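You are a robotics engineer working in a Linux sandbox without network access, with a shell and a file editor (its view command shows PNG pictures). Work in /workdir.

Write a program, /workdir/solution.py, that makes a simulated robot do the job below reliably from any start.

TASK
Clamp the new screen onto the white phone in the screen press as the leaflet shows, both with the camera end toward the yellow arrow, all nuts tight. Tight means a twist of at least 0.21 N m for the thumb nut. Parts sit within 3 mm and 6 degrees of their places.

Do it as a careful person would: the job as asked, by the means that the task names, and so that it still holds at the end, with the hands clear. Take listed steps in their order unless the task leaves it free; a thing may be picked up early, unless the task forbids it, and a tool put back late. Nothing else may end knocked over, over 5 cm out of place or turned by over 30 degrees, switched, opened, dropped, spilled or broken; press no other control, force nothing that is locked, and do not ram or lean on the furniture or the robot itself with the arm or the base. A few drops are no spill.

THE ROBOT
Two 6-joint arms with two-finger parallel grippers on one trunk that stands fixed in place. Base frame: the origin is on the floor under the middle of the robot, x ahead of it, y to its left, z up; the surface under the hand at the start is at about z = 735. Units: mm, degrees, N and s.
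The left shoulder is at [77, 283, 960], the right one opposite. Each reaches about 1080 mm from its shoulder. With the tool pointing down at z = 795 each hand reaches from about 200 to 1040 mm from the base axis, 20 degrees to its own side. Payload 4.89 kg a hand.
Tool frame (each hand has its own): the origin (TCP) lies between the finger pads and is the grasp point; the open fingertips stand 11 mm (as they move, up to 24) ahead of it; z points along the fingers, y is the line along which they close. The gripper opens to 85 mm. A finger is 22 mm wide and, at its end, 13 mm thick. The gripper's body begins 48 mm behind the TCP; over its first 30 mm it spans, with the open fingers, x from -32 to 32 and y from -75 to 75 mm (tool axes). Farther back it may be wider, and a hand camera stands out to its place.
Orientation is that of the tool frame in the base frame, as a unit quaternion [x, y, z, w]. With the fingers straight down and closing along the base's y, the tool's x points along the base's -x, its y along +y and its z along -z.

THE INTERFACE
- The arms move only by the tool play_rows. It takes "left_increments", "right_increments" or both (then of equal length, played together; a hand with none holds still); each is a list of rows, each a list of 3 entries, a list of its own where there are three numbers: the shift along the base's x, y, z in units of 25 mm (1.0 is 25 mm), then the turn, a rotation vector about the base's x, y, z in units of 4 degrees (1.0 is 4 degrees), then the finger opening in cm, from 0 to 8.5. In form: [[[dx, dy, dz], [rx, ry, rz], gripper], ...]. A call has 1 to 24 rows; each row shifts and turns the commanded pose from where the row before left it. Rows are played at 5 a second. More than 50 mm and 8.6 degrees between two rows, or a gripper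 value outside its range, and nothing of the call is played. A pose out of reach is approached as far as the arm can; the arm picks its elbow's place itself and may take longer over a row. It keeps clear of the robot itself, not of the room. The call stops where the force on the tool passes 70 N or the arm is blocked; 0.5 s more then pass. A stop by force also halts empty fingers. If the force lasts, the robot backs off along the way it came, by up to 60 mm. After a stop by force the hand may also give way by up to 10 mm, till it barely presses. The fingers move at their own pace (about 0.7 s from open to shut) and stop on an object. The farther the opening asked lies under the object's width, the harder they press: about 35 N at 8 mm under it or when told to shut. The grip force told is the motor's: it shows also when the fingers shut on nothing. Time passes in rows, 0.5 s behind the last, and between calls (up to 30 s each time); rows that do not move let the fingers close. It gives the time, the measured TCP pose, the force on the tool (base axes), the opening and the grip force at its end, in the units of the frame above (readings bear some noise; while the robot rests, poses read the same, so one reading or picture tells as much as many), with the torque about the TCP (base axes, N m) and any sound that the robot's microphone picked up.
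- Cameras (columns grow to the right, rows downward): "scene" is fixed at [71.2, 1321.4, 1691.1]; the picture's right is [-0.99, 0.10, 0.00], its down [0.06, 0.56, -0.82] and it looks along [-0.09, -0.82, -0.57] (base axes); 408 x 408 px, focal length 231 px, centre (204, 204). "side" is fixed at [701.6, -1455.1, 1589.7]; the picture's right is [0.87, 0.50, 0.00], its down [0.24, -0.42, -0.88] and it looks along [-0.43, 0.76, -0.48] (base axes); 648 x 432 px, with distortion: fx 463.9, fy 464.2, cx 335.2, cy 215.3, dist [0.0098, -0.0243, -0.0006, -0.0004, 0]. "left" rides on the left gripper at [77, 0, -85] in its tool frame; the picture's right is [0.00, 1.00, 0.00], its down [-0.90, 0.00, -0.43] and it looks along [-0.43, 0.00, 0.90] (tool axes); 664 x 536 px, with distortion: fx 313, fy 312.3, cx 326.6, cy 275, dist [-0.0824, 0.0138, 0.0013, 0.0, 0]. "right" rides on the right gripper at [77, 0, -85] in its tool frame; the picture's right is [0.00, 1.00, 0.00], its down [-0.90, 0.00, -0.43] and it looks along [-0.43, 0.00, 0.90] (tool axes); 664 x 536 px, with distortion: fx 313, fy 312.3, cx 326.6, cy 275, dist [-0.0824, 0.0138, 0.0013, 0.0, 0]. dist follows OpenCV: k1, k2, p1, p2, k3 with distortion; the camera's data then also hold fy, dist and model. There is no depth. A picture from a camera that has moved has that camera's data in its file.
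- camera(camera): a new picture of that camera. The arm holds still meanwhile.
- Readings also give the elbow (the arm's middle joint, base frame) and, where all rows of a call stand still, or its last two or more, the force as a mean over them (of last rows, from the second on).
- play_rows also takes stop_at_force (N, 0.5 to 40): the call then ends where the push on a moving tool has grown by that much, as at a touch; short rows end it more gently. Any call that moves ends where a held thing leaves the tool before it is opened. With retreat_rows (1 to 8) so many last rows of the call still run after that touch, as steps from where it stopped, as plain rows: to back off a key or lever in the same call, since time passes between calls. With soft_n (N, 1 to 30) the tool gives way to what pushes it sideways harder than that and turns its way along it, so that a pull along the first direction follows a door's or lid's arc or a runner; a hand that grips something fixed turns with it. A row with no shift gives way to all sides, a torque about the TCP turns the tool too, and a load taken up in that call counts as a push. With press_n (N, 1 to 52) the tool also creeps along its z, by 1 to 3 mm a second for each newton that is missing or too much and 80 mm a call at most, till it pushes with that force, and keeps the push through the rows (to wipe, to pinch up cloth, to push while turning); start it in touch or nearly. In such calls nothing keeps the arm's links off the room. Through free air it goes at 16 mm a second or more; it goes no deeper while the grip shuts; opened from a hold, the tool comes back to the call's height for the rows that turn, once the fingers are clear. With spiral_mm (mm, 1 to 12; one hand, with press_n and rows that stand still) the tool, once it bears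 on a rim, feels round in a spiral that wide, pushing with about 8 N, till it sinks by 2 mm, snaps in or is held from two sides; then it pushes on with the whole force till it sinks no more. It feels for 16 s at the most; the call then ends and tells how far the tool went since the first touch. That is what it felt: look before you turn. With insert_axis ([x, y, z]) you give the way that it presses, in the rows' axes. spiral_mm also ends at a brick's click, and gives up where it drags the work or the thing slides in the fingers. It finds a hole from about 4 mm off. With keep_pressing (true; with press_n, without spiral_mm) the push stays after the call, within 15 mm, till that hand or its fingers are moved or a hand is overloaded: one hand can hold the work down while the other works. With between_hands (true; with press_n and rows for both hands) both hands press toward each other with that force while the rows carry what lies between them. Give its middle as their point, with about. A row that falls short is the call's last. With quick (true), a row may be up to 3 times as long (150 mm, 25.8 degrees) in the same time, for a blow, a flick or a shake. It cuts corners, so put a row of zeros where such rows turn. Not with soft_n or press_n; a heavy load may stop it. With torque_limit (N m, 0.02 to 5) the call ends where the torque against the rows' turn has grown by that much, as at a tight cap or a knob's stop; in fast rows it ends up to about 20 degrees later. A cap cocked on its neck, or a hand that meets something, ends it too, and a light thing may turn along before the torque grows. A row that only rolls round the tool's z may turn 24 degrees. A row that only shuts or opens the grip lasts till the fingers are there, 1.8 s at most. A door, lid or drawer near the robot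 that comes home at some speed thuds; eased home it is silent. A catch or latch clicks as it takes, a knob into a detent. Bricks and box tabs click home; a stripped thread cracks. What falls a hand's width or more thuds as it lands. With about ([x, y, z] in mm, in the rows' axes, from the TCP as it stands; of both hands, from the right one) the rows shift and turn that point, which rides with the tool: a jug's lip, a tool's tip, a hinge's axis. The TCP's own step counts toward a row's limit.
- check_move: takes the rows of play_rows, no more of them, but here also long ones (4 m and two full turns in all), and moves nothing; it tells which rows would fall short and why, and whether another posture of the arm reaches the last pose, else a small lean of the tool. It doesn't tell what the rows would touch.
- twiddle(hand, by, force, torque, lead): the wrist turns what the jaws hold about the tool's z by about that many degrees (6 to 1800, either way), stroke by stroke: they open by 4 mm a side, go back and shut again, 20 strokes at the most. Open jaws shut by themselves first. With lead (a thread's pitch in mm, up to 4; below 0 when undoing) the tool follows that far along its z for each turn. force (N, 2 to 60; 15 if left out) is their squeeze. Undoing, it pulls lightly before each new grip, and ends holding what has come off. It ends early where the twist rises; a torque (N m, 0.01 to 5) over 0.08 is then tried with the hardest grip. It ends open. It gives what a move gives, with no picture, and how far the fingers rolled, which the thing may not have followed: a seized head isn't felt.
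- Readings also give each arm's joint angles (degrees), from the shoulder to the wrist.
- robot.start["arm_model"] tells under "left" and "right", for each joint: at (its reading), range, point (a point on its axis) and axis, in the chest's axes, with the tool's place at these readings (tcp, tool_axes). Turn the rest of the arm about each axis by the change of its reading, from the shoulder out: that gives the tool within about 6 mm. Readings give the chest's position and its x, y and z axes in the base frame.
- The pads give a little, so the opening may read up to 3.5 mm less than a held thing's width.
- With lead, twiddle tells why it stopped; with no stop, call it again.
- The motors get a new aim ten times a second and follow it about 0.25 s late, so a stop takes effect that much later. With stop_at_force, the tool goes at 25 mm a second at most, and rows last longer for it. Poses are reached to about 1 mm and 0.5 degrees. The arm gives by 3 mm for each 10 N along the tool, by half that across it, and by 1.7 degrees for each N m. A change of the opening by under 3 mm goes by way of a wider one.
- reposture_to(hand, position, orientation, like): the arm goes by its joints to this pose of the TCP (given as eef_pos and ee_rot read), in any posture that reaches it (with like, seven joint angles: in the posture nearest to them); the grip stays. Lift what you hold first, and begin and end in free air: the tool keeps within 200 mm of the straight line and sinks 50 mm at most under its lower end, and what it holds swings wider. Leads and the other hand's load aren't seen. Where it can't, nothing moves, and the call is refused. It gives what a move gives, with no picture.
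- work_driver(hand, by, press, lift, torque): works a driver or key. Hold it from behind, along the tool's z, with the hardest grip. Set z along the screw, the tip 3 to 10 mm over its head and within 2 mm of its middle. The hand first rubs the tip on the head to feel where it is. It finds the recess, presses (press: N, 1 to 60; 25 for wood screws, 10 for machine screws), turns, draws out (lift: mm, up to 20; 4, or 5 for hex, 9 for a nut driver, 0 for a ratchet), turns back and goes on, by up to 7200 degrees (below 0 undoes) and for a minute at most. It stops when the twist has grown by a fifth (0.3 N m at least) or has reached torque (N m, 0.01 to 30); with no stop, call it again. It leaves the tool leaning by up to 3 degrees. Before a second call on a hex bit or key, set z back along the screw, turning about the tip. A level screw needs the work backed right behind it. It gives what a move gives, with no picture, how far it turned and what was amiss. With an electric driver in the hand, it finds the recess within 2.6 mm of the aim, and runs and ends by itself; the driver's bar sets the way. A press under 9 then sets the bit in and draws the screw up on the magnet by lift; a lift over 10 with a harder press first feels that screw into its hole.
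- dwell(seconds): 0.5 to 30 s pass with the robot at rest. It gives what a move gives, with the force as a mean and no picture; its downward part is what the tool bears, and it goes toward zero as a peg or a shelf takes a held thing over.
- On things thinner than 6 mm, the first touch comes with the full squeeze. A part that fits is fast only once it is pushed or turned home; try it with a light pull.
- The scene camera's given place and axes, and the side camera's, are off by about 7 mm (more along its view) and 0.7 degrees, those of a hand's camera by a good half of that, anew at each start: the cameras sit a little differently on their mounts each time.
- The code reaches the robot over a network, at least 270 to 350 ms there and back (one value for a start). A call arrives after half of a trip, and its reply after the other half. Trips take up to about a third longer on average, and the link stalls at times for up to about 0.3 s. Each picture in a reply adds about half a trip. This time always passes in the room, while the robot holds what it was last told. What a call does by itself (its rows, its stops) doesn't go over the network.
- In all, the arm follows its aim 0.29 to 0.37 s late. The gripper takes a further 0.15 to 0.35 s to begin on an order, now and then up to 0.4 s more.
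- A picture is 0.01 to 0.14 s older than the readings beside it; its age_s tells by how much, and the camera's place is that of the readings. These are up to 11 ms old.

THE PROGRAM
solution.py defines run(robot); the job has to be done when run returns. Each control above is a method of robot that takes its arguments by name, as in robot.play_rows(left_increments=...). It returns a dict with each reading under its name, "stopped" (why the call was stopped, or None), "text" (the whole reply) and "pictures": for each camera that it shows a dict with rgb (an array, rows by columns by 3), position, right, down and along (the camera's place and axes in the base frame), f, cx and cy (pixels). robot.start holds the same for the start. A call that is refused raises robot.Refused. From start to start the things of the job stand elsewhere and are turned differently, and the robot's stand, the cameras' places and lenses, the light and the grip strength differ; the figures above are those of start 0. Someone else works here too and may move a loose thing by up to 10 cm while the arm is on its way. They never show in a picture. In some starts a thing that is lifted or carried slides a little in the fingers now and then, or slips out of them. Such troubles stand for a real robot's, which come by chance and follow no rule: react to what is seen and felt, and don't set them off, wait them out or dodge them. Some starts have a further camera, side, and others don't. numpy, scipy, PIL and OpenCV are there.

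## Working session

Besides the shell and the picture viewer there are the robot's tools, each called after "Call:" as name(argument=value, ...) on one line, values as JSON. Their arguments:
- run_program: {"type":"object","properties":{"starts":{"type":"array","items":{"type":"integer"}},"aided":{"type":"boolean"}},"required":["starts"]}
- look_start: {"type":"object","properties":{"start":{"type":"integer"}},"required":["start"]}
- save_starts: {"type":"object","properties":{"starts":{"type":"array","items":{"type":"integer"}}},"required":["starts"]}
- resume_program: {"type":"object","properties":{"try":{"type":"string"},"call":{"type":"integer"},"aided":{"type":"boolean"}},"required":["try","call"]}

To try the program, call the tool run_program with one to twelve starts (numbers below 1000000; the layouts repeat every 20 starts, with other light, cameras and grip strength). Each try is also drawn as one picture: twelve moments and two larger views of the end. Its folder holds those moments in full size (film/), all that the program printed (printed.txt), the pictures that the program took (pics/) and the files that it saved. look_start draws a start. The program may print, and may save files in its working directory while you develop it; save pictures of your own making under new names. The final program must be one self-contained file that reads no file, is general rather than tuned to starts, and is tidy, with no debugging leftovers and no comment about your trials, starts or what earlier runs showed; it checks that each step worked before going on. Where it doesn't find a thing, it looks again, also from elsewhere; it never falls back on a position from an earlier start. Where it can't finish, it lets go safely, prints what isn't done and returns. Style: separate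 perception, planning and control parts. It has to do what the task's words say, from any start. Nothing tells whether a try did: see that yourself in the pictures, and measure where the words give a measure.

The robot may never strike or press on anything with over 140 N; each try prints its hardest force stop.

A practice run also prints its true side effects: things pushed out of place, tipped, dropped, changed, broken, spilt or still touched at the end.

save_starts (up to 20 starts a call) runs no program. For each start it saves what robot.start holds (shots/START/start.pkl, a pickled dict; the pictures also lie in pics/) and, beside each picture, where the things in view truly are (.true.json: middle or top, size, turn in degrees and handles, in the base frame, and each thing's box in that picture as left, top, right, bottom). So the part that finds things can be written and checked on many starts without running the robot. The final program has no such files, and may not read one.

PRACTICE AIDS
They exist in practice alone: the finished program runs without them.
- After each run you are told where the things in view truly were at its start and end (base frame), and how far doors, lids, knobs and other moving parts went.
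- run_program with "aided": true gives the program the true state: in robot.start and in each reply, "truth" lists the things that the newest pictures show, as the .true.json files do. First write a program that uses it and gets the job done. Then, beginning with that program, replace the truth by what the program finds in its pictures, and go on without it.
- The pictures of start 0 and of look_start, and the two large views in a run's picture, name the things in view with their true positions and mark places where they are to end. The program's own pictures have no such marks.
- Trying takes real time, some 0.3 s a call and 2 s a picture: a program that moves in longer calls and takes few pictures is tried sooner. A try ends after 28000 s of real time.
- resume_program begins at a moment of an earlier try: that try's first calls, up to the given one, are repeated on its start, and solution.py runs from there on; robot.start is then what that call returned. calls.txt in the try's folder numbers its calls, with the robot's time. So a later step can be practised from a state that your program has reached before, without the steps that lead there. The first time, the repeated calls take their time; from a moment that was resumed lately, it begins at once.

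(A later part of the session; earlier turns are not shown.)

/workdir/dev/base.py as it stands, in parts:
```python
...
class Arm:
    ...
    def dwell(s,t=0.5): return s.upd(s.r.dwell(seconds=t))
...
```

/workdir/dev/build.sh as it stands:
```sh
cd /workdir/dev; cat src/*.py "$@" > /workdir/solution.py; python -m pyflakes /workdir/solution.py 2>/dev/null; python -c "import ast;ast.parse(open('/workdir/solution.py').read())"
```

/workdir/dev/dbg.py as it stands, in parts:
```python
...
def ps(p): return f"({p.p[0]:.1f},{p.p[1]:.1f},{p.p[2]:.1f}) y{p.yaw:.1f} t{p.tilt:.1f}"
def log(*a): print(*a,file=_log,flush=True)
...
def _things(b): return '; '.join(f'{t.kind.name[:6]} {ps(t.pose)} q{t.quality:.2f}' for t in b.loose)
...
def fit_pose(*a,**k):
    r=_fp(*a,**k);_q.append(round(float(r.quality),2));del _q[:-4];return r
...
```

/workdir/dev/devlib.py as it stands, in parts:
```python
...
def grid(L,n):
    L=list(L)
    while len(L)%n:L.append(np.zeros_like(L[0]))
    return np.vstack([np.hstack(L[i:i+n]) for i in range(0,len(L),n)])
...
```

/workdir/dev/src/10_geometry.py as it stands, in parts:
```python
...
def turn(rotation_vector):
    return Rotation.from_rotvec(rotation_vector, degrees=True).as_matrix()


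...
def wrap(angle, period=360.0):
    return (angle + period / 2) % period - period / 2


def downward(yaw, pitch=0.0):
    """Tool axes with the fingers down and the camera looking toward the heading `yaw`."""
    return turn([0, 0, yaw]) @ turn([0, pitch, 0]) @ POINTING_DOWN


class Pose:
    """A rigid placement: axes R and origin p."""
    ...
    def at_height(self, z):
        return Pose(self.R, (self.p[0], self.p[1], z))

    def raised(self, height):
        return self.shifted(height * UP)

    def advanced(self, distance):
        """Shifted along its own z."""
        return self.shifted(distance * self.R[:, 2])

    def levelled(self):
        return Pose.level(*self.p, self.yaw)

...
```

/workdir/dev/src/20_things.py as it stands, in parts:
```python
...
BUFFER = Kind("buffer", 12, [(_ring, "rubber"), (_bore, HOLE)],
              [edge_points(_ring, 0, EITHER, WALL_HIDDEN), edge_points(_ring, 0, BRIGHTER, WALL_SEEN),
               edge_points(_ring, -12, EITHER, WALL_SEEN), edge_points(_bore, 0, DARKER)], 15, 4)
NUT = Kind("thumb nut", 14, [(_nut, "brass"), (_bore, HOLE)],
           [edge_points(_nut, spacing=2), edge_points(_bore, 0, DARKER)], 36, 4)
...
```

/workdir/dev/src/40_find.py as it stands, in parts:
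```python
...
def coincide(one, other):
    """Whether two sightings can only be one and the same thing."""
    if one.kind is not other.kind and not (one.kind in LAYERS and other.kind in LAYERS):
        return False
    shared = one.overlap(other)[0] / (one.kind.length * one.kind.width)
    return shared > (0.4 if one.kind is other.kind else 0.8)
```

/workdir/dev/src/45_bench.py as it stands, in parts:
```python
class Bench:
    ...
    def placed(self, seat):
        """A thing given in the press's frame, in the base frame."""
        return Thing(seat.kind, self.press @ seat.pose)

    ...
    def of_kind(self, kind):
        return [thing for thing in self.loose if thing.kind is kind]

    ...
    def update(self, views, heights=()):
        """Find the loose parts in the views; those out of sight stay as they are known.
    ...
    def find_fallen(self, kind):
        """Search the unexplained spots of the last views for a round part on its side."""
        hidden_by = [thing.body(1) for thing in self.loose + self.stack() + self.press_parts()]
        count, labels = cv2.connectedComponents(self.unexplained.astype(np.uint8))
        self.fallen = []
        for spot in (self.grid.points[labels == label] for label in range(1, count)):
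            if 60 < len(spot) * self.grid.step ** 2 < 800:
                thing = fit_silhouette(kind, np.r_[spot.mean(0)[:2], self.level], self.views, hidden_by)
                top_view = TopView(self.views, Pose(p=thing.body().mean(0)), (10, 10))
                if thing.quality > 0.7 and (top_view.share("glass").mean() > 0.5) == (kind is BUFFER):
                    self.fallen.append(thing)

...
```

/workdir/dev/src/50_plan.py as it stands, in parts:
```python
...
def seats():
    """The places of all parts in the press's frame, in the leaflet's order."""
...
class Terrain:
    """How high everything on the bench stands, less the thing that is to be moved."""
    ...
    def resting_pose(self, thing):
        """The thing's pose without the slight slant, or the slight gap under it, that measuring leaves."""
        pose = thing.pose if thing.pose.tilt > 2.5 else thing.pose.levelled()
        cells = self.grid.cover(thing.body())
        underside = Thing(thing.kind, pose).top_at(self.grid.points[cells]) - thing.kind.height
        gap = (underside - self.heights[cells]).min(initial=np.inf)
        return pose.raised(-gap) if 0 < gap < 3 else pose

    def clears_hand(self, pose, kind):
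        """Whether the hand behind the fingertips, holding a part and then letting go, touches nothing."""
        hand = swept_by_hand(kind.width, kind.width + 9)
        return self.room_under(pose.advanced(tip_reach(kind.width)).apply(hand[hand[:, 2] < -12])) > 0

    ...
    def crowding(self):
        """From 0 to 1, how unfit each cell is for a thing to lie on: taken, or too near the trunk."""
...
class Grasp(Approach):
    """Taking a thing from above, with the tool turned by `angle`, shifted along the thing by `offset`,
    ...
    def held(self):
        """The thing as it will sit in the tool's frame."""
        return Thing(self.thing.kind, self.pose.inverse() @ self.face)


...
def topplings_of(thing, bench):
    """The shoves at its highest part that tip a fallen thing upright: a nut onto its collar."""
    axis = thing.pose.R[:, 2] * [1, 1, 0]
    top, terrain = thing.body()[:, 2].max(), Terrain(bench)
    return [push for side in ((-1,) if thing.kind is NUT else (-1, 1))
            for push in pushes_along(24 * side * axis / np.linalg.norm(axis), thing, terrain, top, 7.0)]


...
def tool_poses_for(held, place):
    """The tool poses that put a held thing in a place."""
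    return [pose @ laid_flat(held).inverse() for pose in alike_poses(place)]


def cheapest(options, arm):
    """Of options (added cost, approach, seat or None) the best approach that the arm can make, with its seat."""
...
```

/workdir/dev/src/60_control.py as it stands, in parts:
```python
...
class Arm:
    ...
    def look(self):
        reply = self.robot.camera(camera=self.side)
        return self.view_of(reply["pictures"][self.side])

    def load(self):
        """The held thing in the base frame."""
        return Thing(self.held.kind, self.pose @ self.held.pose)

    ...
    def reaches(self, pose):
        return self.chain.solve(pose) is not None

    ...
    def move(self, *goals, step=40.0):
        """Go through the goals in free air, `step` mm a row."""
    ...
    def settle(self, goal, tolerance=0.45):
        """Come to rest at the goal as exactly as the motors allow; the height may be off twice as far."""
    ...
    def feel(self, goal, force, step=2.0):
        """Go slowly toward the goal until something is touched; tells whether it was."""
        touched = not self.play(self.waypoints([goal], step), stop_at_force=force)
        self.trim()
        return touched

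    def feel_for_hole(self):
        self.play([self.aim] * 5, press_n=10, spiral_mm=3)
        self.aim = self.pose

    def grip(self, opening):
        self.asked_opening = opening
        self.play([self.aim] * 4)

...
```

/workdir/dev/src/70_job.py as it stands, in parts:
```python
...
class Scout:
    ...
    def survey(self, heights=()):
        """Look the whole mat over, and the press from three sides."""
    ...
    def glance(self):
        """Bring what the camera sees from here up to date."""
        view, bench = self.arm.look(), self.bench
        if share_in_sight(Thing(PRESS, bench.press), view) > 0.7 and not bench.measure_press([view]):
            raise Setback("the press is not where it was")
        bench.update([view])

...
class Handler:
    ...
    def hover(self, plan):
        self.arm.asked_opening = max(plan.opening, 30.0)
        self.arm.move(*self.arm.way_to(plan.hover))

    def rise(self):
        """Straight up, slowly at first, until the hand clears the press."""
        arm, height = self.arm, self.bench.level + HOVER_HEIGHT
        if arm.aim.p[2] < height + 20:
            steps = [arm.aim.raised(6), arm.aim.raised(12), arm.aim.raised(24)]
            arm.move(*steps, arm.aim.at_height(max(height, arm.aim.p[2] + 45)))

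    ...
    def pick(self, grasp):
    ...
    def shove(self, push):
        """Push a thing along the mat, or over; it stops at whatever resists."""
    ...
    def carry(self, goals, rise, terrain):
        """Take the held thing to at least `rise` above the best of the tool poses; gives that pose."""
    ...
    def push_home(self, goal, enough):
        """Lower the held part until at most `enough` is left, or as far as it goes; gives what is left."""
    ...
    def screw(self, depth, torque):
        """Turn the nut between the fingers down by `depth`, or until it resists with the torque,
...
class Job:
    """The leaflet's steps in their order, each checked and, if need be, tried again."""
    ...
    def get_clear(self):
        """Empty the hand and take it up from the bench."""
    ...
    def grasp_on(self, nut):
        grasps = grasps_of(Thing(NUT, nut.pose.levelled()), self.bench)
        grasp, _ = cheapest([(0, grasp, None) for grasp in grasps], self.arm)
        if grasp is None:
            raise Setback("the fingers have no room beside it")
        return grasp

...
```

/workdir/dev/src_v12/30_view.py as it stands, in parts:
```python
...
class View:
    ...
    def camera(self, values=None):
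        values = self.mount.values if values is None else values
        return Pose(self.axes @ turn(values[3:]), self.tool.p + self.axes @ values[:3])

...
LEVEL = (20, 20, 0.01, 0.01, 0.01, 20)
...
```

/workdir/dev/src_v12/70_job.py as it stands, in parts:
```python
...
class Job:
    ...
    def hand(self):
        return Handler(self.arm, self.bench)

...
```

View /tmp/a.png

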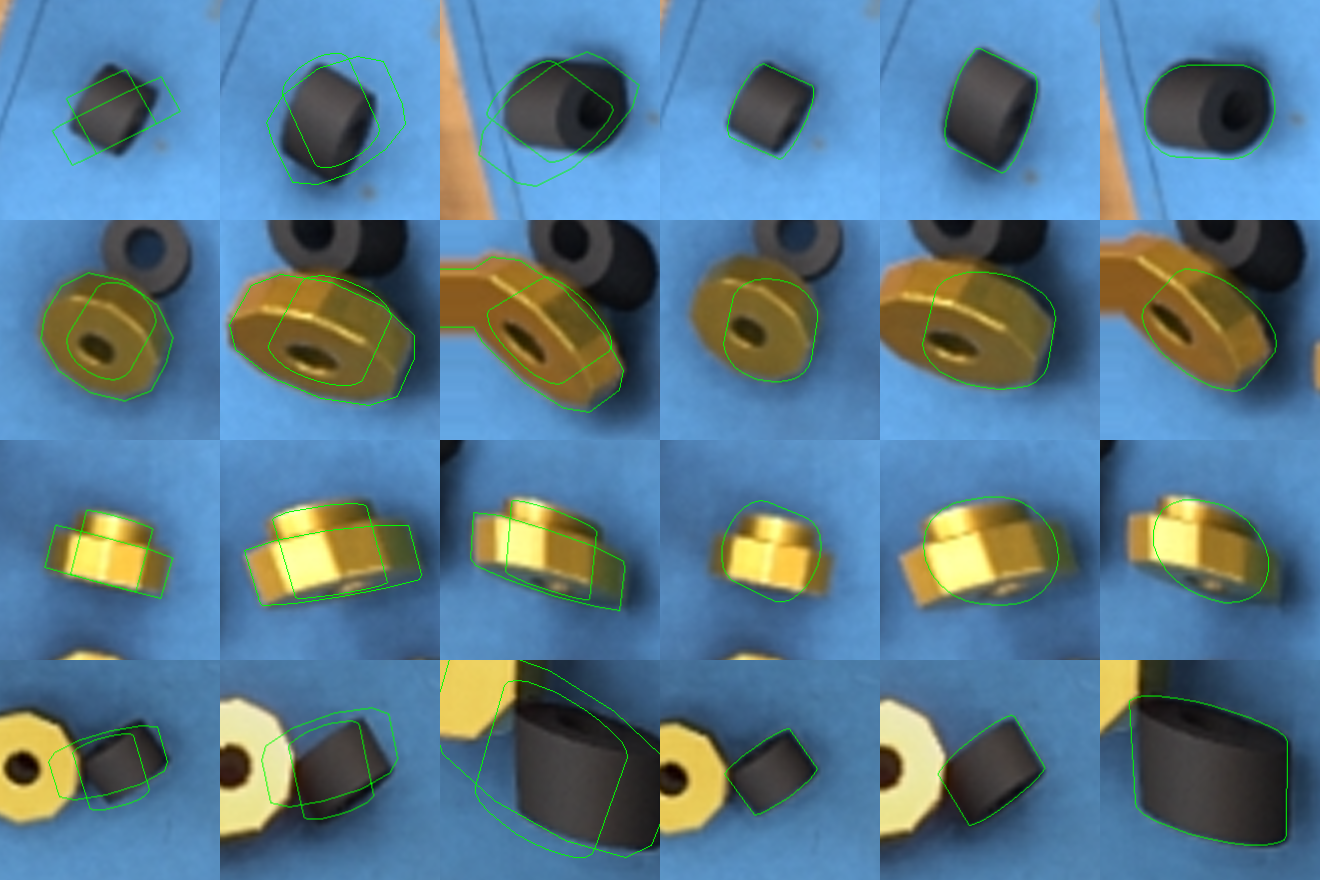

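```bash
cd /workdir/dev; sed -i 's/if thing.quality > 0.7 and (top_view.share("glass")/if thing.quality > 0.55 and (top_view.share("glass")/' src/45_bench.py; tail -3 ../runs/013_start3/calls.txt; tail -2 ../runs/013_start5/calls.txt; python - <<'E'
import pickle
s=pickle.load(open('/workdir/shots/3/start.pkl','rb'));print([k for k in s]);
open('/workdir/dev/resume.py','w').write('''
_MODEL=%r
_run2=run
def run(robot):
    s=robot.start
    if 'scene' not in s.get('pictures',{}) or 'arm_model' not in s:
        s=dict(s);s.update(robot.dwell(seconds=0.5));s['pictures']={}
        for c in ('scene','left','right'): s['pictures'].update(robot.camera(camera=c)['pictures'])
        s.setdefault('arm_model',_MODEL)
        class W:
            start=s;Refused=robot.Refused
            def __getattr__(self,k): return getattr(robot,k)
        return _run2(W())
    _run2(robot)
'''%(s['arm_model'],))
E
bash build.sh dbg.py resume.py; grep -n "13_start3\|13_start5" -r ../runs/*/printed.txt | head -2; head -3 ../runs/013_start3/log.txt | cut -c1-200
```

```text
138 276.6 s check_move
139 281.2 s play_rows
140 281.7 s camera
144 283.5 s play_rows
145 283.8 s camera
['stopped', 'text', 'clock', 'left_eef_pos', 'left_ee_rot', 'left_contact_force', 'left_torque', 'left_grip_width', 'left_gripper_force', 'left_joint angles', 'left_elbow', 'right_eef_pos', 'right_ee_rot', 'right_contact_force', 'right_torque', 'right_grip_width', 'right_gripper_force', 'right_joint angles', 'right_elbow', 'chest position', 'chest axes', 'pictures', 'arm_model']
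  survey right pic7 press (382.4,18.2,750.7) y-3.0 t0.0 mount [-0.7  -0.26  7.35  0.01  0.1   0.06] unexpl 2232
      screen (555.0,0.3,745.5) y0.0 t0.4 q1.00; yellow (589.0,-77.7,748.5) y12.2 t0.5 q1.00; thumb  (388.0,-91.9,750.7) y-7.3 t1.4 q1.00; cross  (322.8,242.7,745.1) y135.0 t0.1 q0.99; thumb  (367.2,-1
  hover pic8 thumb nut (388.0,-91.9,750.7) y-7.3 t1.4 h29
```

Call:
resume_program(try="013_start3", call=140)

```text
start 3: the program ran to its end; ended at 1927 s after 456 calls; force stops 0; side effects: none; picture: runs/014_start3/film.png
truly, at the start (base frame, mm): screen press base middle [382.0, 18.0, 774.0], turned -93.0 degrees; red rubber bed middle [469.0, 204.0, 744.0], turned 155.0 degrees; white phone body middle [607.0, 87.0, 745.0], turned 90.0 degrees; new screen middle [555.0, 0.0, 745.0], turned -90.0 degrees; yellow rubber pad middle [589.0, -78.0, 746.0], turned -78.0 degrees; pressure plate middle [617.0, -241.0, 745.0], turned 4.0 degrees; cross bar middle [323.0, 243.0, 741.0], turned 45.0 degrees; cross bar middle [375.0, 163.0, 741.0], turned -90.0 degrees; rubber buffer middle [367.0, 125.0, 743.0], turned -111.0 degrees; rubber buffer middle [515.0, -154.0, 743.0], turned 54.0 degrees; rubber buffer middle [509.0, 57.0, 743.0], turned -73.0 degrees; thumb nut middle [367.0, -165.0, 744.0], turned 30.0 degrees; thumb nut middle [427.0, -237.0, 744.0], turned 45.0 degrees; thumb nut middle [388.0, -92.0, 744.0], turned 83.0 degrees; thumb nut middle [310.0, -204.0, 744.0], turned -124.0 degrees; address label middle [423.0, -335.0, 810.0], turned -90.0 degrees
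truly, at the end (base frame, mm): screen press base middle [382.0, 18.0, 774.0], turned -93.0 degrees; red rubber bed middle [382.0, 18.0, 753.0], turned -93.0 degrees; white phone body middle [382.0, 18.0, 757.0], turned -93.0 degrees; new screen middle [382.0, 19.0, 761.0], turned -93.0 degrees; yellow rubber pad middle [382.0, 18.0, 765.0], turned -93.0 degrees; pressure plate middle [382.0, 18.0, 772.0], turned 87.0 degrees; cross bar middle [419.0, 17.0, 781.0], turned -3.0 degrees; cross bar middle [346.0, 20.0, 781.0], turned 177.0 degrees; rubber buffer middle [416.0, -29.0, 791.0], turned -129.0 degrees; rubber buffer middle [344.0, -26.0, 792.0], turned 59.0 degrees; rubber buffer middle [348.0, 66.0, 791.0], turned -72.0 degrees; thumb nut middle [349.0, 66.0, 804.0], turned -140.0 degrees; thumb nut middle [344.0, -26.0, 805.0], turned 56.0 degrees; thumb nut middle [421.0, 62.0, 804.0], turned -14.0 degrees; thumb nut middle [416.0, -30.0, 804.0], turned -1.0 degrees; brown mailer left back ear middle [483.0, -547.0, 738.0], turned to 0.0 degrees (shut 90.0, open 0.0)
truly, parts that move: brown mailer left back ear turns from 90 (shut) to 0 (open) degrees: 0 at the start, 0 to 0 on the way, 0 at the end; brown mailer left outer wall turns from 90 (shut) to 0 (open) degrees: -0 at the start, -0 to -0 on the way, -0 at the end
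Setback with the buffer: the buffer is not seen in its place
The screen is clamped onto the phone and all four nuts are tight.
```

```bash
cd /workdir; grep -v "^    settle\|glance" runs/014_start3/log.txt | cut -c1-220 | awk '/== fit_part screen/,/== fit_part yellow/' ; grep -v "^    settle" runs/014_start3/log.txt | cut -c1-260 | awk '/== fit_part buffer/,/== tighten/' | grep -v "pushed\|down dz\|touch10\|picked"
```

```text
== fit_part screen #66 t=421.5
  hover pic16 screen (554.9,0.8,745.4) y0.0 t0.3 h0 tilt0 Grasp c0.0
  Grasp screen (554.8,0.4,745.4) y-0.0 t0.3 q1.00 h-0 [ 0.    0.   15.96] tilt0 open70 depth3.5 cost0.0
  [down dz=[-0.39  0.32  0.02]] #79 t=449.0 (555.2,0.7,761.3) y-179.9 t0.1 F[0.5 0.1 0.8] w=70.2 g=0.1  
  [picked] #81 t=453.4 (554.3,-0.3,771.1) y-179.9 t0.1 F[-0.5 -0.1 -1. ] w=58.2 g=42.8  
  aim pic17 held [ 0.26  0.22 15.54] d[0.11 0.22 0.49][ 1.01 -0.2  -0.17] q[1.0, 0.91] dpress [ 0.6  -0.19  0.  ]
  aim pic18 held [ 0.34  0.22 15.51] d[-0.08 -0.01  0.03][0.   0.11 0.05] q[1.0, 0.89] dpress [-0.19  0.02  0.  ]
  [guides pic19 caught=False q[0.89, 0.98] [ 0.04 -0.11  0.01]] #89 t=464.1 (382.3,17.6,785.3) y177.1 t0.2 F[ 0.1  1.  -0.4] w=58.2 g=43.5  
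  [pushed [-0.45  0.17  0.69]] #90 t=466.8 (382.5,17.8,780.3) y177.1 t0.2 F[-1.1  1.5  6.9] w=58.2 g=43.5  
  seat pic20 q0.99 (-0.4,0.1,0.2) y0.1 t0.0
== fit_part yellow pad #93 t=471.6
== fit_part buffer #170 t=625.9
  hover pic35 buffer (417.3,-122.8,748.6) y0.2 t0.2 h-60 tilt0 Grasp c0.4
    glance pic35 n=8
  Grasp buffer (417.2,-122.6,748.6) y0.2 t0.2 q0.96 h-60 [ 0.    0.   12.84] tilt0 open31 depth11.5 cost0.4
  aim pic36 held [ 0.22  0.08 13.31] d[ 0.21 -0.19 -0.3 ][ 0.06  0.14 -0.  ] q[0.78, 0.95] dpress [-0.19  0.69  0.  ]
  seat pic37 q0.77 (-0.5,-0.3,-0.1) y0.0 t0.0
== fit_part buffer #189 t=663.7
  hover pic38 buffer (391.9,-177.5,748.6) y0.1 t0.7 h-60 tilt0 Grasp c0.4
    glance pic38 n=7
  Grasp buffer (391.7,-177.6,748.6) y0.1 t0.7 q0.96 h-60 [ 0.    0.   12.84] tilt0 open31 depth11.5 cost0.4
  aim pic39 held [-1.19  0.02 13.19] d[ 0.17 -0.25 -0.28][ 0.07 -0.18  0.  ] q[0.75, 0.9] dpress [ 0.37 -0.8  -0.  ]
!! SETBACK #208 pic40 q[0.75, 0.9, 0.95, 0.85] the buffer is not seen in its place
  [TAKE STOCK] #208 t=701.4 (344.6,-24.8,858.5) y116.8 t0.0 F[ 0.1  0.  -0.9] w=28.2 g=0.0  
  survey left pic47 press (382.3,18.0,750.6) y-3.0 t0.0 mount [ 2.15  0.16 -3.97 -0.27 -0.44  0.01] unexpl 0
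      thumb  (353.3,-111.9,752.3) y7.2 t28.7 q1.00; thumb  (434.7,-149.5,750.6) y12.9 t1.7 q0.99; thumb  (340.0,-173.1,750.6) y7.6 t1.5 q0.95; buffer (311.9,113.7,748.7) y0.2 t0.3 q0.95; buffer (371.1,-156.5,748.6) y0.1 t2.2 q0.86; thumb  (354.2,-139.0,750.6) 
== fit_part buffer #230 t=739.5
  hover pic48 buffer (311.9,113.7,748.7) y0.2 t0.3 h-45 tilt0 Grasp c1.8
    glance pic48 n=6
  Grasp buffer (311.8,114.0,748.7) y0.2 t0.3 q0.96 h-45 [ 0.    0.   12.84] tilt0 open31 depth11.5 cost2.2
  aim pic49 held [-0.29  0.19 13.3 ] d[ 0.63 -0.37 -0.38][0.03 0.2  0.  ] q[0.95, 0.85] dpress [ 0.3 -0.3  0. ]
  seat pic50 q0.80 (0.6,0.5,-0.1) y0.0 t0.0
== fit_part buffer #247 t=786.4
  hover pic51 buffer (371.1,-156.5,748.6) y0.1 t2.2 h-30 tilt15 Grasp c3.5
    glance pic51 n=5
  Grasp buffer (371.1,-156.7,748.6) y0.1 t2.2 q0.80 h-30 [ 5.53  0.   15.13] tilt15 open31 depth9.5 cost4.3
  [  touch4 left 3.9] #261 t=826.8 (411.4,-79.3,765.1) y120.3 t15.2 F[0.1 0.3 0.5] w=17.9 g=32.2 stopped in row 8 (left hand): the force on the tool changed  
  set aside (410.7,-78.0,748.5) y-29.6 t0.3
    glance pic52 n=5
  Grasp buffer (410.9,-78.3,748.6) y-29.6 t0.3 q0.96 h-60 [ 0.    0.   12.84] tilt0 open31 depth11.5 cost0.4
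  aim pic53 held [-0.55  0.15 13.82] d[ 0.46 -0.09 -0.5 ][ 0.12  0.67 -0.  ] q[0.91, 0.96] dpress [0.09 0.16 0.  ]
  seat pic54 q0.80 (-0.0,-0.1,-0.1) y0.0 t0.0
== fit_nut thumb nut #284 t=869.3
  hover pic55 thumb nut (434.8,-149.2,750.6) y12.9 t1.7 h-59 tilt0 Grasp c0.4
    glance pic55 n=4
  Grasp thumb nut (434.8,-149.5,750.6) y12.9 t1.7 q1.00 h-59 [ 0.    0.   10.45] tilt0 open38 depth13.5 cost0.4
  aim pic56 held [-0.18  0.19 10.3 ] d[0.19 0.04 0.11][-0.31 -0.08 -1.76] q[0.83, 0.92] dpress [-0.36  0.3   0.  ]
  [twiddle 1541 0.08 T[0.03, 0.03, 0.01]] #304 t=972.4 (420.7,62.3,825.9) y2.7 t0.8 F[ 0.1 -0.3 -0.5] w=38.7 g=0.2  ['fingers rolled: 1040.0', 'strokes: 7']
  [twiddle 501 0.08 T[0.05, -0.03, 0.02]] #305 t=1013.7 (420.5,61.9,824.0) y42.1 t1.2 F[-0.4  0.6 -0.1] w=38.7 g=0.1  ['fingers rolled: 501.0', 'strokes: 4']
  seat pic57 q0.86 (0.1,-0.1,1.5) y4.5 t0.2
== fit_nut thumb nut #307 t=1015.8
  hover pic58 thumb nut (339.2,-172.7,750.6) y7.8 t1.5 h-100 tilt0 Grasp c0.4
    glance pic58 n=3
  Grasp thumb nut (339.0,-172.8,750.6) y7.9 t1.5 q1.00 h-100 [ 0.    0.   10.45] tilt0 open38 depth13.5 cost0.4
  aim pic59 held [ 0.04  0.19 10.97] d[ 0.12 -0.26  0.35][-0.03  0.9  -0.42] q[0.95, 0.85] dpress [ 0.33 -0.21 -0.  ]
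  [twiddle 1541 0.08 T[0.02, 0.0, -0.03]] #323 t=1111.4 (344.5,-26.5,827.6) y-13.7 t0.9 F[-0.5  0.   0.2] w=40.6 g=0.0  ['fingers rolled: 1020.0', 'strokes: 7']
  [twiddle 521 0.08 T[-0.03, 0.02, 0.01]] #324 t=1152.9 (345.2,-26.3,825.9) y5.3 t0.9 F[ 0.1  0.3 -0.9] w=40.1 g=0.0  ['fingers rolled: 521.0', 'strokes: 4']
  seat pic60 q0.91 (-0.1,-0.0,-0.2) y-5.1 t0.3
== fit_nut thumb nut #326 t=1155.0
  hover pic61 thumb nut (353.5,-112.2,752.5) y7.2 t28.7 h78 tilt29 Grasp c5.1
    glance pic61 n=2
  Grasp thumb nut (353.2,-112.3,752.5) y7.2 t28.7 q0.98 h78 [ 0.    0.   17.06] tilt29 open38 depth6.9 cost5.1
  aim pic62 held [-0.44  0.22 16.56] d[-0.2   0.12 -0.03][-0.21 -0.4  -0.03] q[0.82, 0.85] dpress [ 0.09 -0.05  0.  ]
  [twiddle 1541 0.08 T[-0.01, 0.02, 0.01]] #343 t=1260.8 (416.2,-29.8,833.0) y-8.0 t0.3 F[ 0.  -1.   0.3] w=41.2 g=0.1  ['fingers rolled: 1050.0', 'strokes: 7']
  [twiddle 491 0.08 T[-0.01, -0.01, 0.02]] #344 t=1302.5 (415.8,-29.7,832.0) y41.2 t0.3 F[ 0.3 -0.8  0.2] w=40.9 g=0.1  ['fingers rolled: 491.0', 'strokes: 4']
  seat pic63 q1.00 (-0.0,-0.1,0.1) y-4.1 t0.1
== fit_nut thumb nut #346 t=1304.5
  hover pic64 thumb nut (354.0,-139.1,750.6) y3.1 t1.1 h-69 tilt0 Grasp c0.4
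    glance pic64 n=1
  Grasp thumb nut (354.4,-138.9,750.6) y3.0 t1.1 q0.97 h-69 [ 0.    0.   10.45] tilt0 open38 depth13.5 cost0.4
  aim pic65 held [0.28 0.21 9.92] d[ 0.25 -0.08  0.5 ][-0.46 -0.08 -0.32] q[0.86, 0.91] dpress [0.26 0.3  0.  ]
  [twiddle 1541 0.08 T[0.0, 0.02, -0.02]] #367 t=1408.4 (348.5,66.2,826.6) y-7.3 t0.6 F[-0.2 -0.2  0.2] w=41.6 g=0.1  ['fingers rolled: 1050.0', 'strokes: 7']
  [twiddle 491 0.08 T[-0.01, -0.02, 0.0]] #368 t=1449.5 (349.0,65.9,824.8) y41.8 t1.0 F[-0.4 -0.2  0.3] w=41.6 g=0.0  ['fingers rolled: 491.0', 'strokes: 4']
  seat pic66 q0.82 (0.1,-0.2,1.1) y9.4 t0.2
== tighten thumb nut #370 t=1451.7
```

View /workdir/runs/014_start3/film.png

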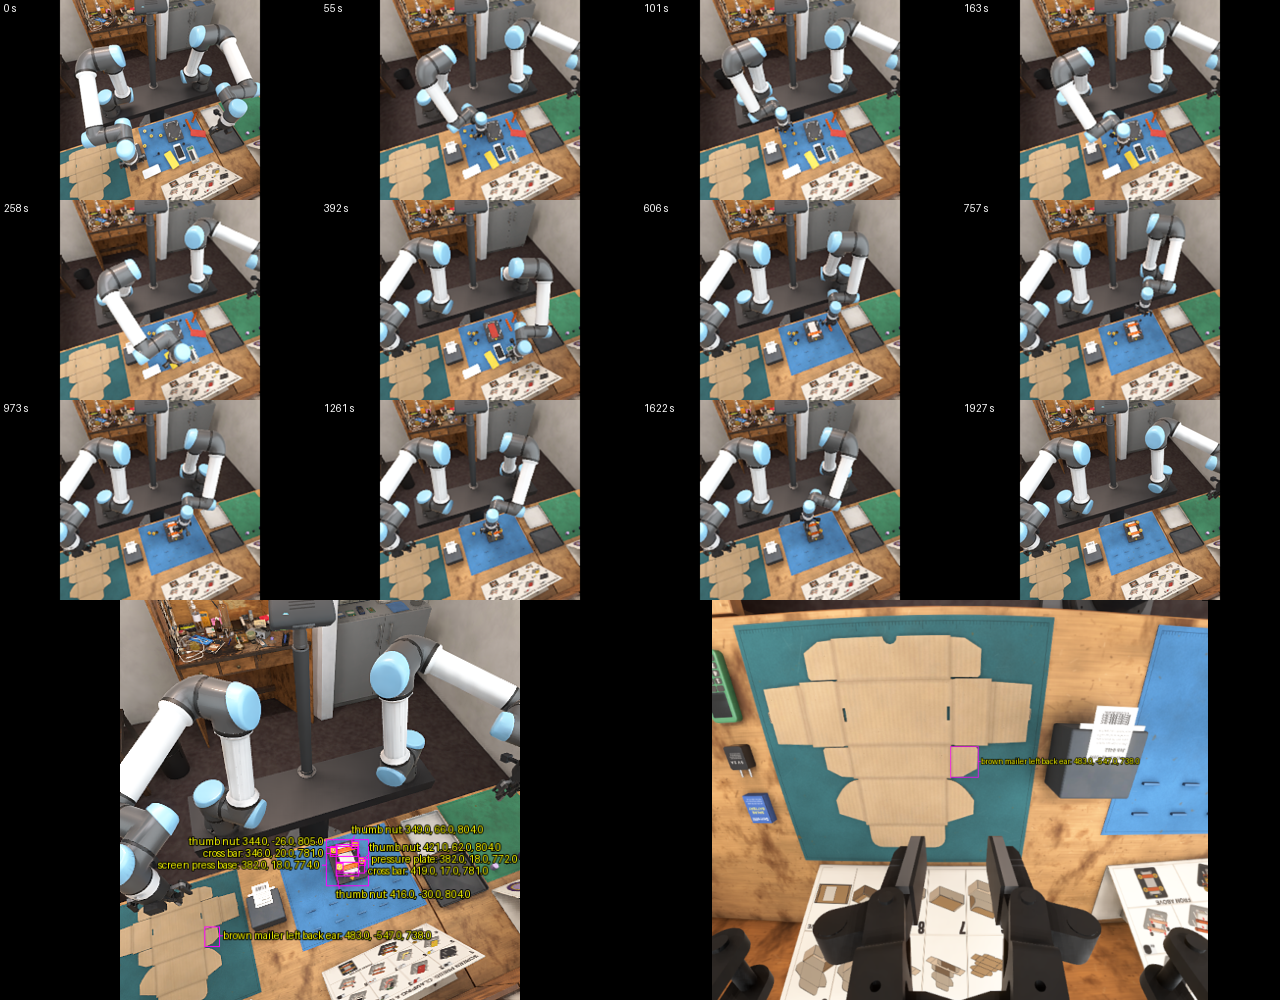

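```bash
cd /workdir/dev; cat > exp3.py <<'E'

def lay_on_side(job,kind,heading):
    arm,b=job.arm,job.bench
    def cands(t):
        T=Terrain(b,t);a=wrap(heading-t.pose.yaw);a=round(a/kind.symmetry)*kind.symmetry
        g=Grasp(t,T.resting_pose(t),T,a,0,0,-15,6.0);return [(0,g,None)] if g.holds else []
    g,_=cheapest([o for t in b.of_kind(kind) for o in cands(t)],arm)
    job.hand.hover(g);job.scout.glance()
    t=min(b.of_kind(kind),key=lambda u:np.linalg.norm(u.pose.p-g.thing.pose.p));g=cands(t)[0][1]
    job.hand.pick(g);job.hand.rise();T=Terrain(b);best=None
    for x in range(300,480,10):
        for y in range(-220,221,10):
            if abs(y-b.press.p[1])<135: continue
            R=downward(heading,57);c=arm.held.pose.advanced(-kind.height/2).p
            goal=Pose(R,np.array([x,y,b.level+kind.width/2+2])-R@c)
            d=np.linalg.norm(b.grid.points[...,:2]-(x,y),axis=-1)<38
            cost=T.crowding[d].mean()+.0002*abs(y)
            if (best is None or cost<best[0]) and T.clears_hand(goal,kind) and arm.reaches(goal): best=cost,goal
    goal=best[1];arm.move(arm.aim.at_height(890),Pose(arm.aim.R,(*goal.p[:2],890)),goal.raised(60),goal.raised(14))
    arm.feel(goal.raised(-5),3);arm.held=None;arm.grip(kind.width+12);arm.move(arm.aim.raised(60),Pose(downward(0),arm.aim.raised(130).p));log('LAID',kind.name,ps(goal))
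def topple(job,kind,wrong=False):
    arm,b=job.arm,job.bench
    job.scout.survey();b.find_fallen(kind)
    for t in b.fallen:
        if wrong: t.pose=t.pose.advanced(-kind.height)@Pose(turn([180,0,0]))
        p,_=cheapest([(0,p,None) for p in topplings_of(t,b)],arm)
        job.hand.hover(p);job.scout.glance();job.hand.shove(p);job.scout.glance();log('AFTER',_things(b));return t
def _jobrun(job):
    arm,b=job.arm,job.bench;job.scout.survey()
    for kind,heading,wrong in (BUFFER,0,False),(NUT,0,False),(BUFFER,20,False),(NUT,-20,False),(NUT,0,True):
        try:
            lay_on_side(job,kind,heading);t=topple(job,kind,wrong)
        except (Setback,TypeError,AttributeError) as e: log('fail',traceback.format_exc());job.get_clear()
    job.scout.survey()
    if t:
        nut=min(b.of_kind(NUT),key=lambda u:np.linalg.norm(u.pose.p-t.pose.p));log('UPSIDE',ps(nut.pose),nut.quality)
        if np.linalg.norm(nut.pose.p-t.pose.p)<35:
            nut=fit_pose(NUT,nut.pose.levelled().at_height(b.level+9),b.views,LEVEL);log('refit',ps(nut.pose),nut.quality)
            b.loose=[u for u in b.loose if not coincide(u,nut)];nut.pose=nut.pose.raised(5);nut.quality=1;b.loose.append(nut)
            g=job.grasp_on(nut);job.hand.hover(g);job.hand.pick(g);seat=job.seats[-1]
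            goal=job.hand.carry(tool_poses_for(arm.held,b.placed(seat)),22,Terrain(b));arm.look()
            arm.settle(goal.raised(15));job.hand.push_home(goal,7);arm.feel_for_hole();job.hand.push_home(goal,7)
            job.hand.screw(6,0.08);arm.look()
Job.run=_jobrun
E
bash build.sh dbg.py exp3.py
```

```text
(no output)
```

Call:
run_program(starts=[3,7,12])

```text
start 3: the program ran to its end; ended at 482 s after 219 calls; force stops 0; side effects: none; picture: runs/015_start3/film.png
truly, at the start (base frame, mm): screen press base middle [382.0, 18.0, 774.0], turned -93.0 degrees; red rubber bed middle [469.0, 204.0, 744.0], turned 155.0 degrees; white phone body middle [607.0, 87.0, 745.0], turned 90.0 degrees; new screen middle [555.0, 0.0, 745.0], turned -90.0 degrees; yellow rubber pad middle [589.0, -78.0, 746.0], turned -78.0 degrees; pressure plate middle [617.0, -241.0, 745.0], turned 4.0 degrees; cross bar middle [323.0, 243.0, 741.0], turned 45.0 degrees; cross bar middle [375.0, 163.0, 741.0], turned -90.0 degrees; rubber buffer middle [367.0, 125.0, 743.0], turned -111.0 degrees; rubber buffer middle [515.0, -154.0, 743.0], turned 54.0 degrees; rubber buffer middle [509.0, 57.0, 743.0], turned -73.0 degrees; thumb nut middle [367.0, -165.0, 744.0], turned 30.0 degrees; thumb nut middle [427.0, -237.0, 744.0], turned 45.0 degrees; thumb nut middle [388.0, -92.0, 744.0], turned 83.0 degrees; thumb nut middle [310.0, -204.0, 744.0], turned -124.0 degrees; address label middle [423.0, -335.0, 810.0], turned -90.0 degrees
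truly, at the end (base frame, mm): screen press base middle [382.0, 18.0, 774.0], turned -93.0 degrees; red rubber bed middle [469.0, 204.0, 744.0], turned 155.0 degrees; white phone body middle [607.0, 87.0, 745.0], turned 90.0 degrees; new screen middle [555.0, 0.0, 745.0], turned -89.0 degrees; yellow rubber pad middle [589.0, -78.0, 746.0], turned -78.0 degrees; pressure plate middle [617.0, -241.0, 745.0], turned 4.0 degrees; cross bar middle [323.0, 243.0, 741.0], turned 45.0 degrees; cross bar middle [375.0, 163.0, 741.0], turned -90.0 degrees; rubber buffer middle [367.0, 125.0, 743.0], turned -111.0 degrees; rubber buffer middle [319.0, -143.0, 743.0], turned 75.0 degrees; rubber buffer middle [515.0, -154.0, 743.0], turned 54.0 degrees; rubber buffer middle [429.0, -118.0, 743.0], turned -69.0 degrees; thumb nut middle [358.0, -117.0, 744.0], turned 45.0 degrees; thumb nut middle [427.0, -237.0, 744.0], turned 45.0 degrees; thumb nut middle [376.0, -159.0, 744.0], turned 112.0 degrees; thumb nut middle [310.0, -204.0, 744.0], turned -124.0 degrees
truly, parts that move: brown mailer left back ear turns from 90 (shut) to 0 (open) degrees: 0 at the start, 0 to 0 on the way, 0 at the end
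The screen is clamped onto the phone and all four nuts are tight.

start 7: the program ran to its end; ended at 278 s after 123 calls; force stops 0; side effects: none; picture: runs/015_start7/film.png
truly, at the start (base frame, mm): screen press base middle [377.0, 0.0, 774.0], turned -90.0 degrees; red rubber bed middle [555.0, 180.0, 747.0], turned -90.0 degrees; white phone body middle [555.0, 90.0, 747.0], turned -90.0 degrees; new screen middle [555.0, 0.0, 745.0], turned -90.0 degrees; yellow rubber pad middle [542.0, -50.0, 748.0], turned 143.0 degrees; pressure plate middle [530.0, -170.0, 749.0], turned -82.0 degrees; cross bar middle [383.0, 216.0, 741.0], turned -84.0 degrees; cross bar middle [343.0, 133.0, 741.0], turned -119.0 degrees; rubber buffer middle [395.0, -191.0, 743.0], turned 5.0 degrees; rubber buffer middle [432.0, 154.0, 743.0], turned 140.0 degrees; rubber buffer middle [488.0, 242.0, 743.0], turned -69.0 degrees; thumb nut middle [298.0, -221.0, 744.0], turned 166.0 degrees; thumb nut middle [416.0, -141.0, 744.0], turned -137.0 degrees; thumb nut middle [344.0, -151.0, 744.0], turned 8.0 degrees; thumb nut middle [634.0, -91.0, 744.0], turned -100.0 degrees; leaflet middle [789.0, -22.0, 868.0], turned -85.0 degrees
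truly, at the end (base frame, mm): screen press base middle [377.0, 0.0, 774.0], turned -90.0 degrees; red rubber bed middle [555.0, 180.0, 747.0], turned -90.0 degrees; white phone body middle [555.0, 90.0, 747.0], turned -90.0 degrees; new screen middle [555.0, 0.0, 745.0], turned -90.0 degrees; yellow rubber pad middle [542.0, -50.0, 748.0], turned 143.0 degrees; pressure plate middle [530.0, -170.0, 749.0], turned -82.0 degrees; cross bar middle [383.0, 216.0, 741.0], turned -84.0 degrees; cross bar middle [343.0, 133.0, 741.0], turned -119.0 degrees; rubber buffer middle [395.0, -191.0, 743.0], turned 5.0 degrees; thumb nut middle [298.0, -221.0, 744.0], turned 166.0 degrees; thumb nut middle [416.0, -130.0, 744.0], turned -110.0 degrees; thumb nut middle [344.0, -151.0, 744.0], turned 8.0 degrees; thumb nut middle [438.0, 170.0, 744.0], turned -86.0 degrees; brown mailer left back ear middle [483.0, -547.0, 738.0], turned to 0.0 degrees (shut 90.0, open 0.0); brown mailer left outer wall middle [402.0, -536.0, 738.0], turned to -0.0 degrees (shut 90.0, open 0.0); brown mailer left wall top middle [402.0, -502.0, 738.0], turned to -0.0 degrees (shut 90.0, open 0.0)
truly, parts that move: brown mailer left back ear turns from 90 (shut) to 0 (open) degrees: 0 at the start, 0 to 0 on the way, 0 at the end; brown mailer left outer wall turns from 90 (shut) to 0 (open) degrees: -0 at the start, -0 to -0 on the way, -0 at the end; brown mailer left inner wall turns from 90 (shut) to 0 (open) degrees: -0 at the start, -0 to -0 on the way, -0 at the end; brown mailer left wall top turns from 90 (shut) to 0 (open) degrees: -0 at the start, -0 to -0 on the way, -0 at the end
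Stopped: the left arm was stopped: stopped in row 1 (left hand): the held thing left the tool; the commanded pose is now the measured one. Not done: fit the red bed, fit the phone, fit the screen, fit the yellow pad, fit the pressure plate, fit the cross bar, fit the cross bar, fit the buffer, fit the buffer, fit the buffer, fit the buffer, fit the thumb nut, fit the thumb nut, fit the thumb nut, fit the thumb nut, tighten the nuts.

start 12: the program ran to its end; ended at 499 s after 228 calls; force stops 0; side effects: none; picture: runs/015_start12/film.png
truly, at the start (base frame, mm): screen press base middle [427.0, 0.0, 774.0], turned -90.0 degrees; red rubber bed middle [418.0, 218.0, 746.0], turned -158.0 degrees; white phone body middle [624.0, 135.0, 746.0], turned 70.0 degrees; new screen middle [605.0, 0.0, 745.0], turned -90.0 degrees; yellow rubber pad middle [596.0, -63.0, 748.0], turned -62.0 degrees; pressure plate middle [515.0, -175.0, 746.0], turned -83.0 degrees; cross bar middle [413.0, 199.0, 741.0], turned -90.0 degrees; cross bar middle [412.0, 147.0, 741.0], turned -90.0 degrees; rubber buffer middle [351.0, 96.0, 743.0], turned -85.0 degrees; rubber buffer middle [312.0, 146.0, 743.0], turned 36.0 degrees; rubber buffer middle [508.0, 185.0, 743.0], turned -87.0 degrees; rubber buffer middle [609.0, 210.0, 743.0], turned -100.0 degrees; thumb nut middle [355.0, -162.0, 744.0], turned -180.0 degrees; thumb nut middle [403.0, -127.0, 744.0], turned -168.0 degrees; thumb nut middle [652.0, -232.0, 744.0], turned -16.0 degrees; thumb nut middle [347.0, -231.0, 744.0], turned -46.0 degrees
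truly, at the end (base frame, mm): screen press base middle [427.0, 0.0, 774.0], turned -90.0 degrees; red rubber bed middle [418.0, 218.0, 746.0], turned -158.0 degrees; white phone body middle [624.0, 135.0, 746.0], turned 70.0 degrees; new screen middle [605.0, 0.0, 745.0], turned -90.0 degrees; yellow rubber pad middle [596.0, -63.0, 748.0], turned -62.0 degrees; pressure plate middle [515.0, -175.0, 746.0], turned -83.0 degrees; cross bar middle [413.0, 199.0, 741.0], turned -90.0 degrees; cross bar middle [412.0, 147.0, 741.0], turned -90.0 degrees; rubber buffer middle [351.0, 96.0, 743.0], turned -85.0 degrees; rubber buffer middle [312.0, 146.0, 743.0], turned 36.0 degrees; rubber buffer middle [430.0, -182.0, 743.0], turned -112.0 degrees; rubber buffer middle [609.0, 210.0, 743.0], turned -100.0 degrees; thumb nut middle [327.0, -160.0, 744.0], turned 157.0 degrees; thumb nut middle [388.0, -136.0, 744.0], turned -177.0 degrees; thumb nut middle [377.0, -210.0, 744.0], turned -22.0 degrees; thumb nut middle [347.0, -231.0, 744.0], turned -46.0 degrees
The screen is clamped onto the phone and all four nuts are tight.
```

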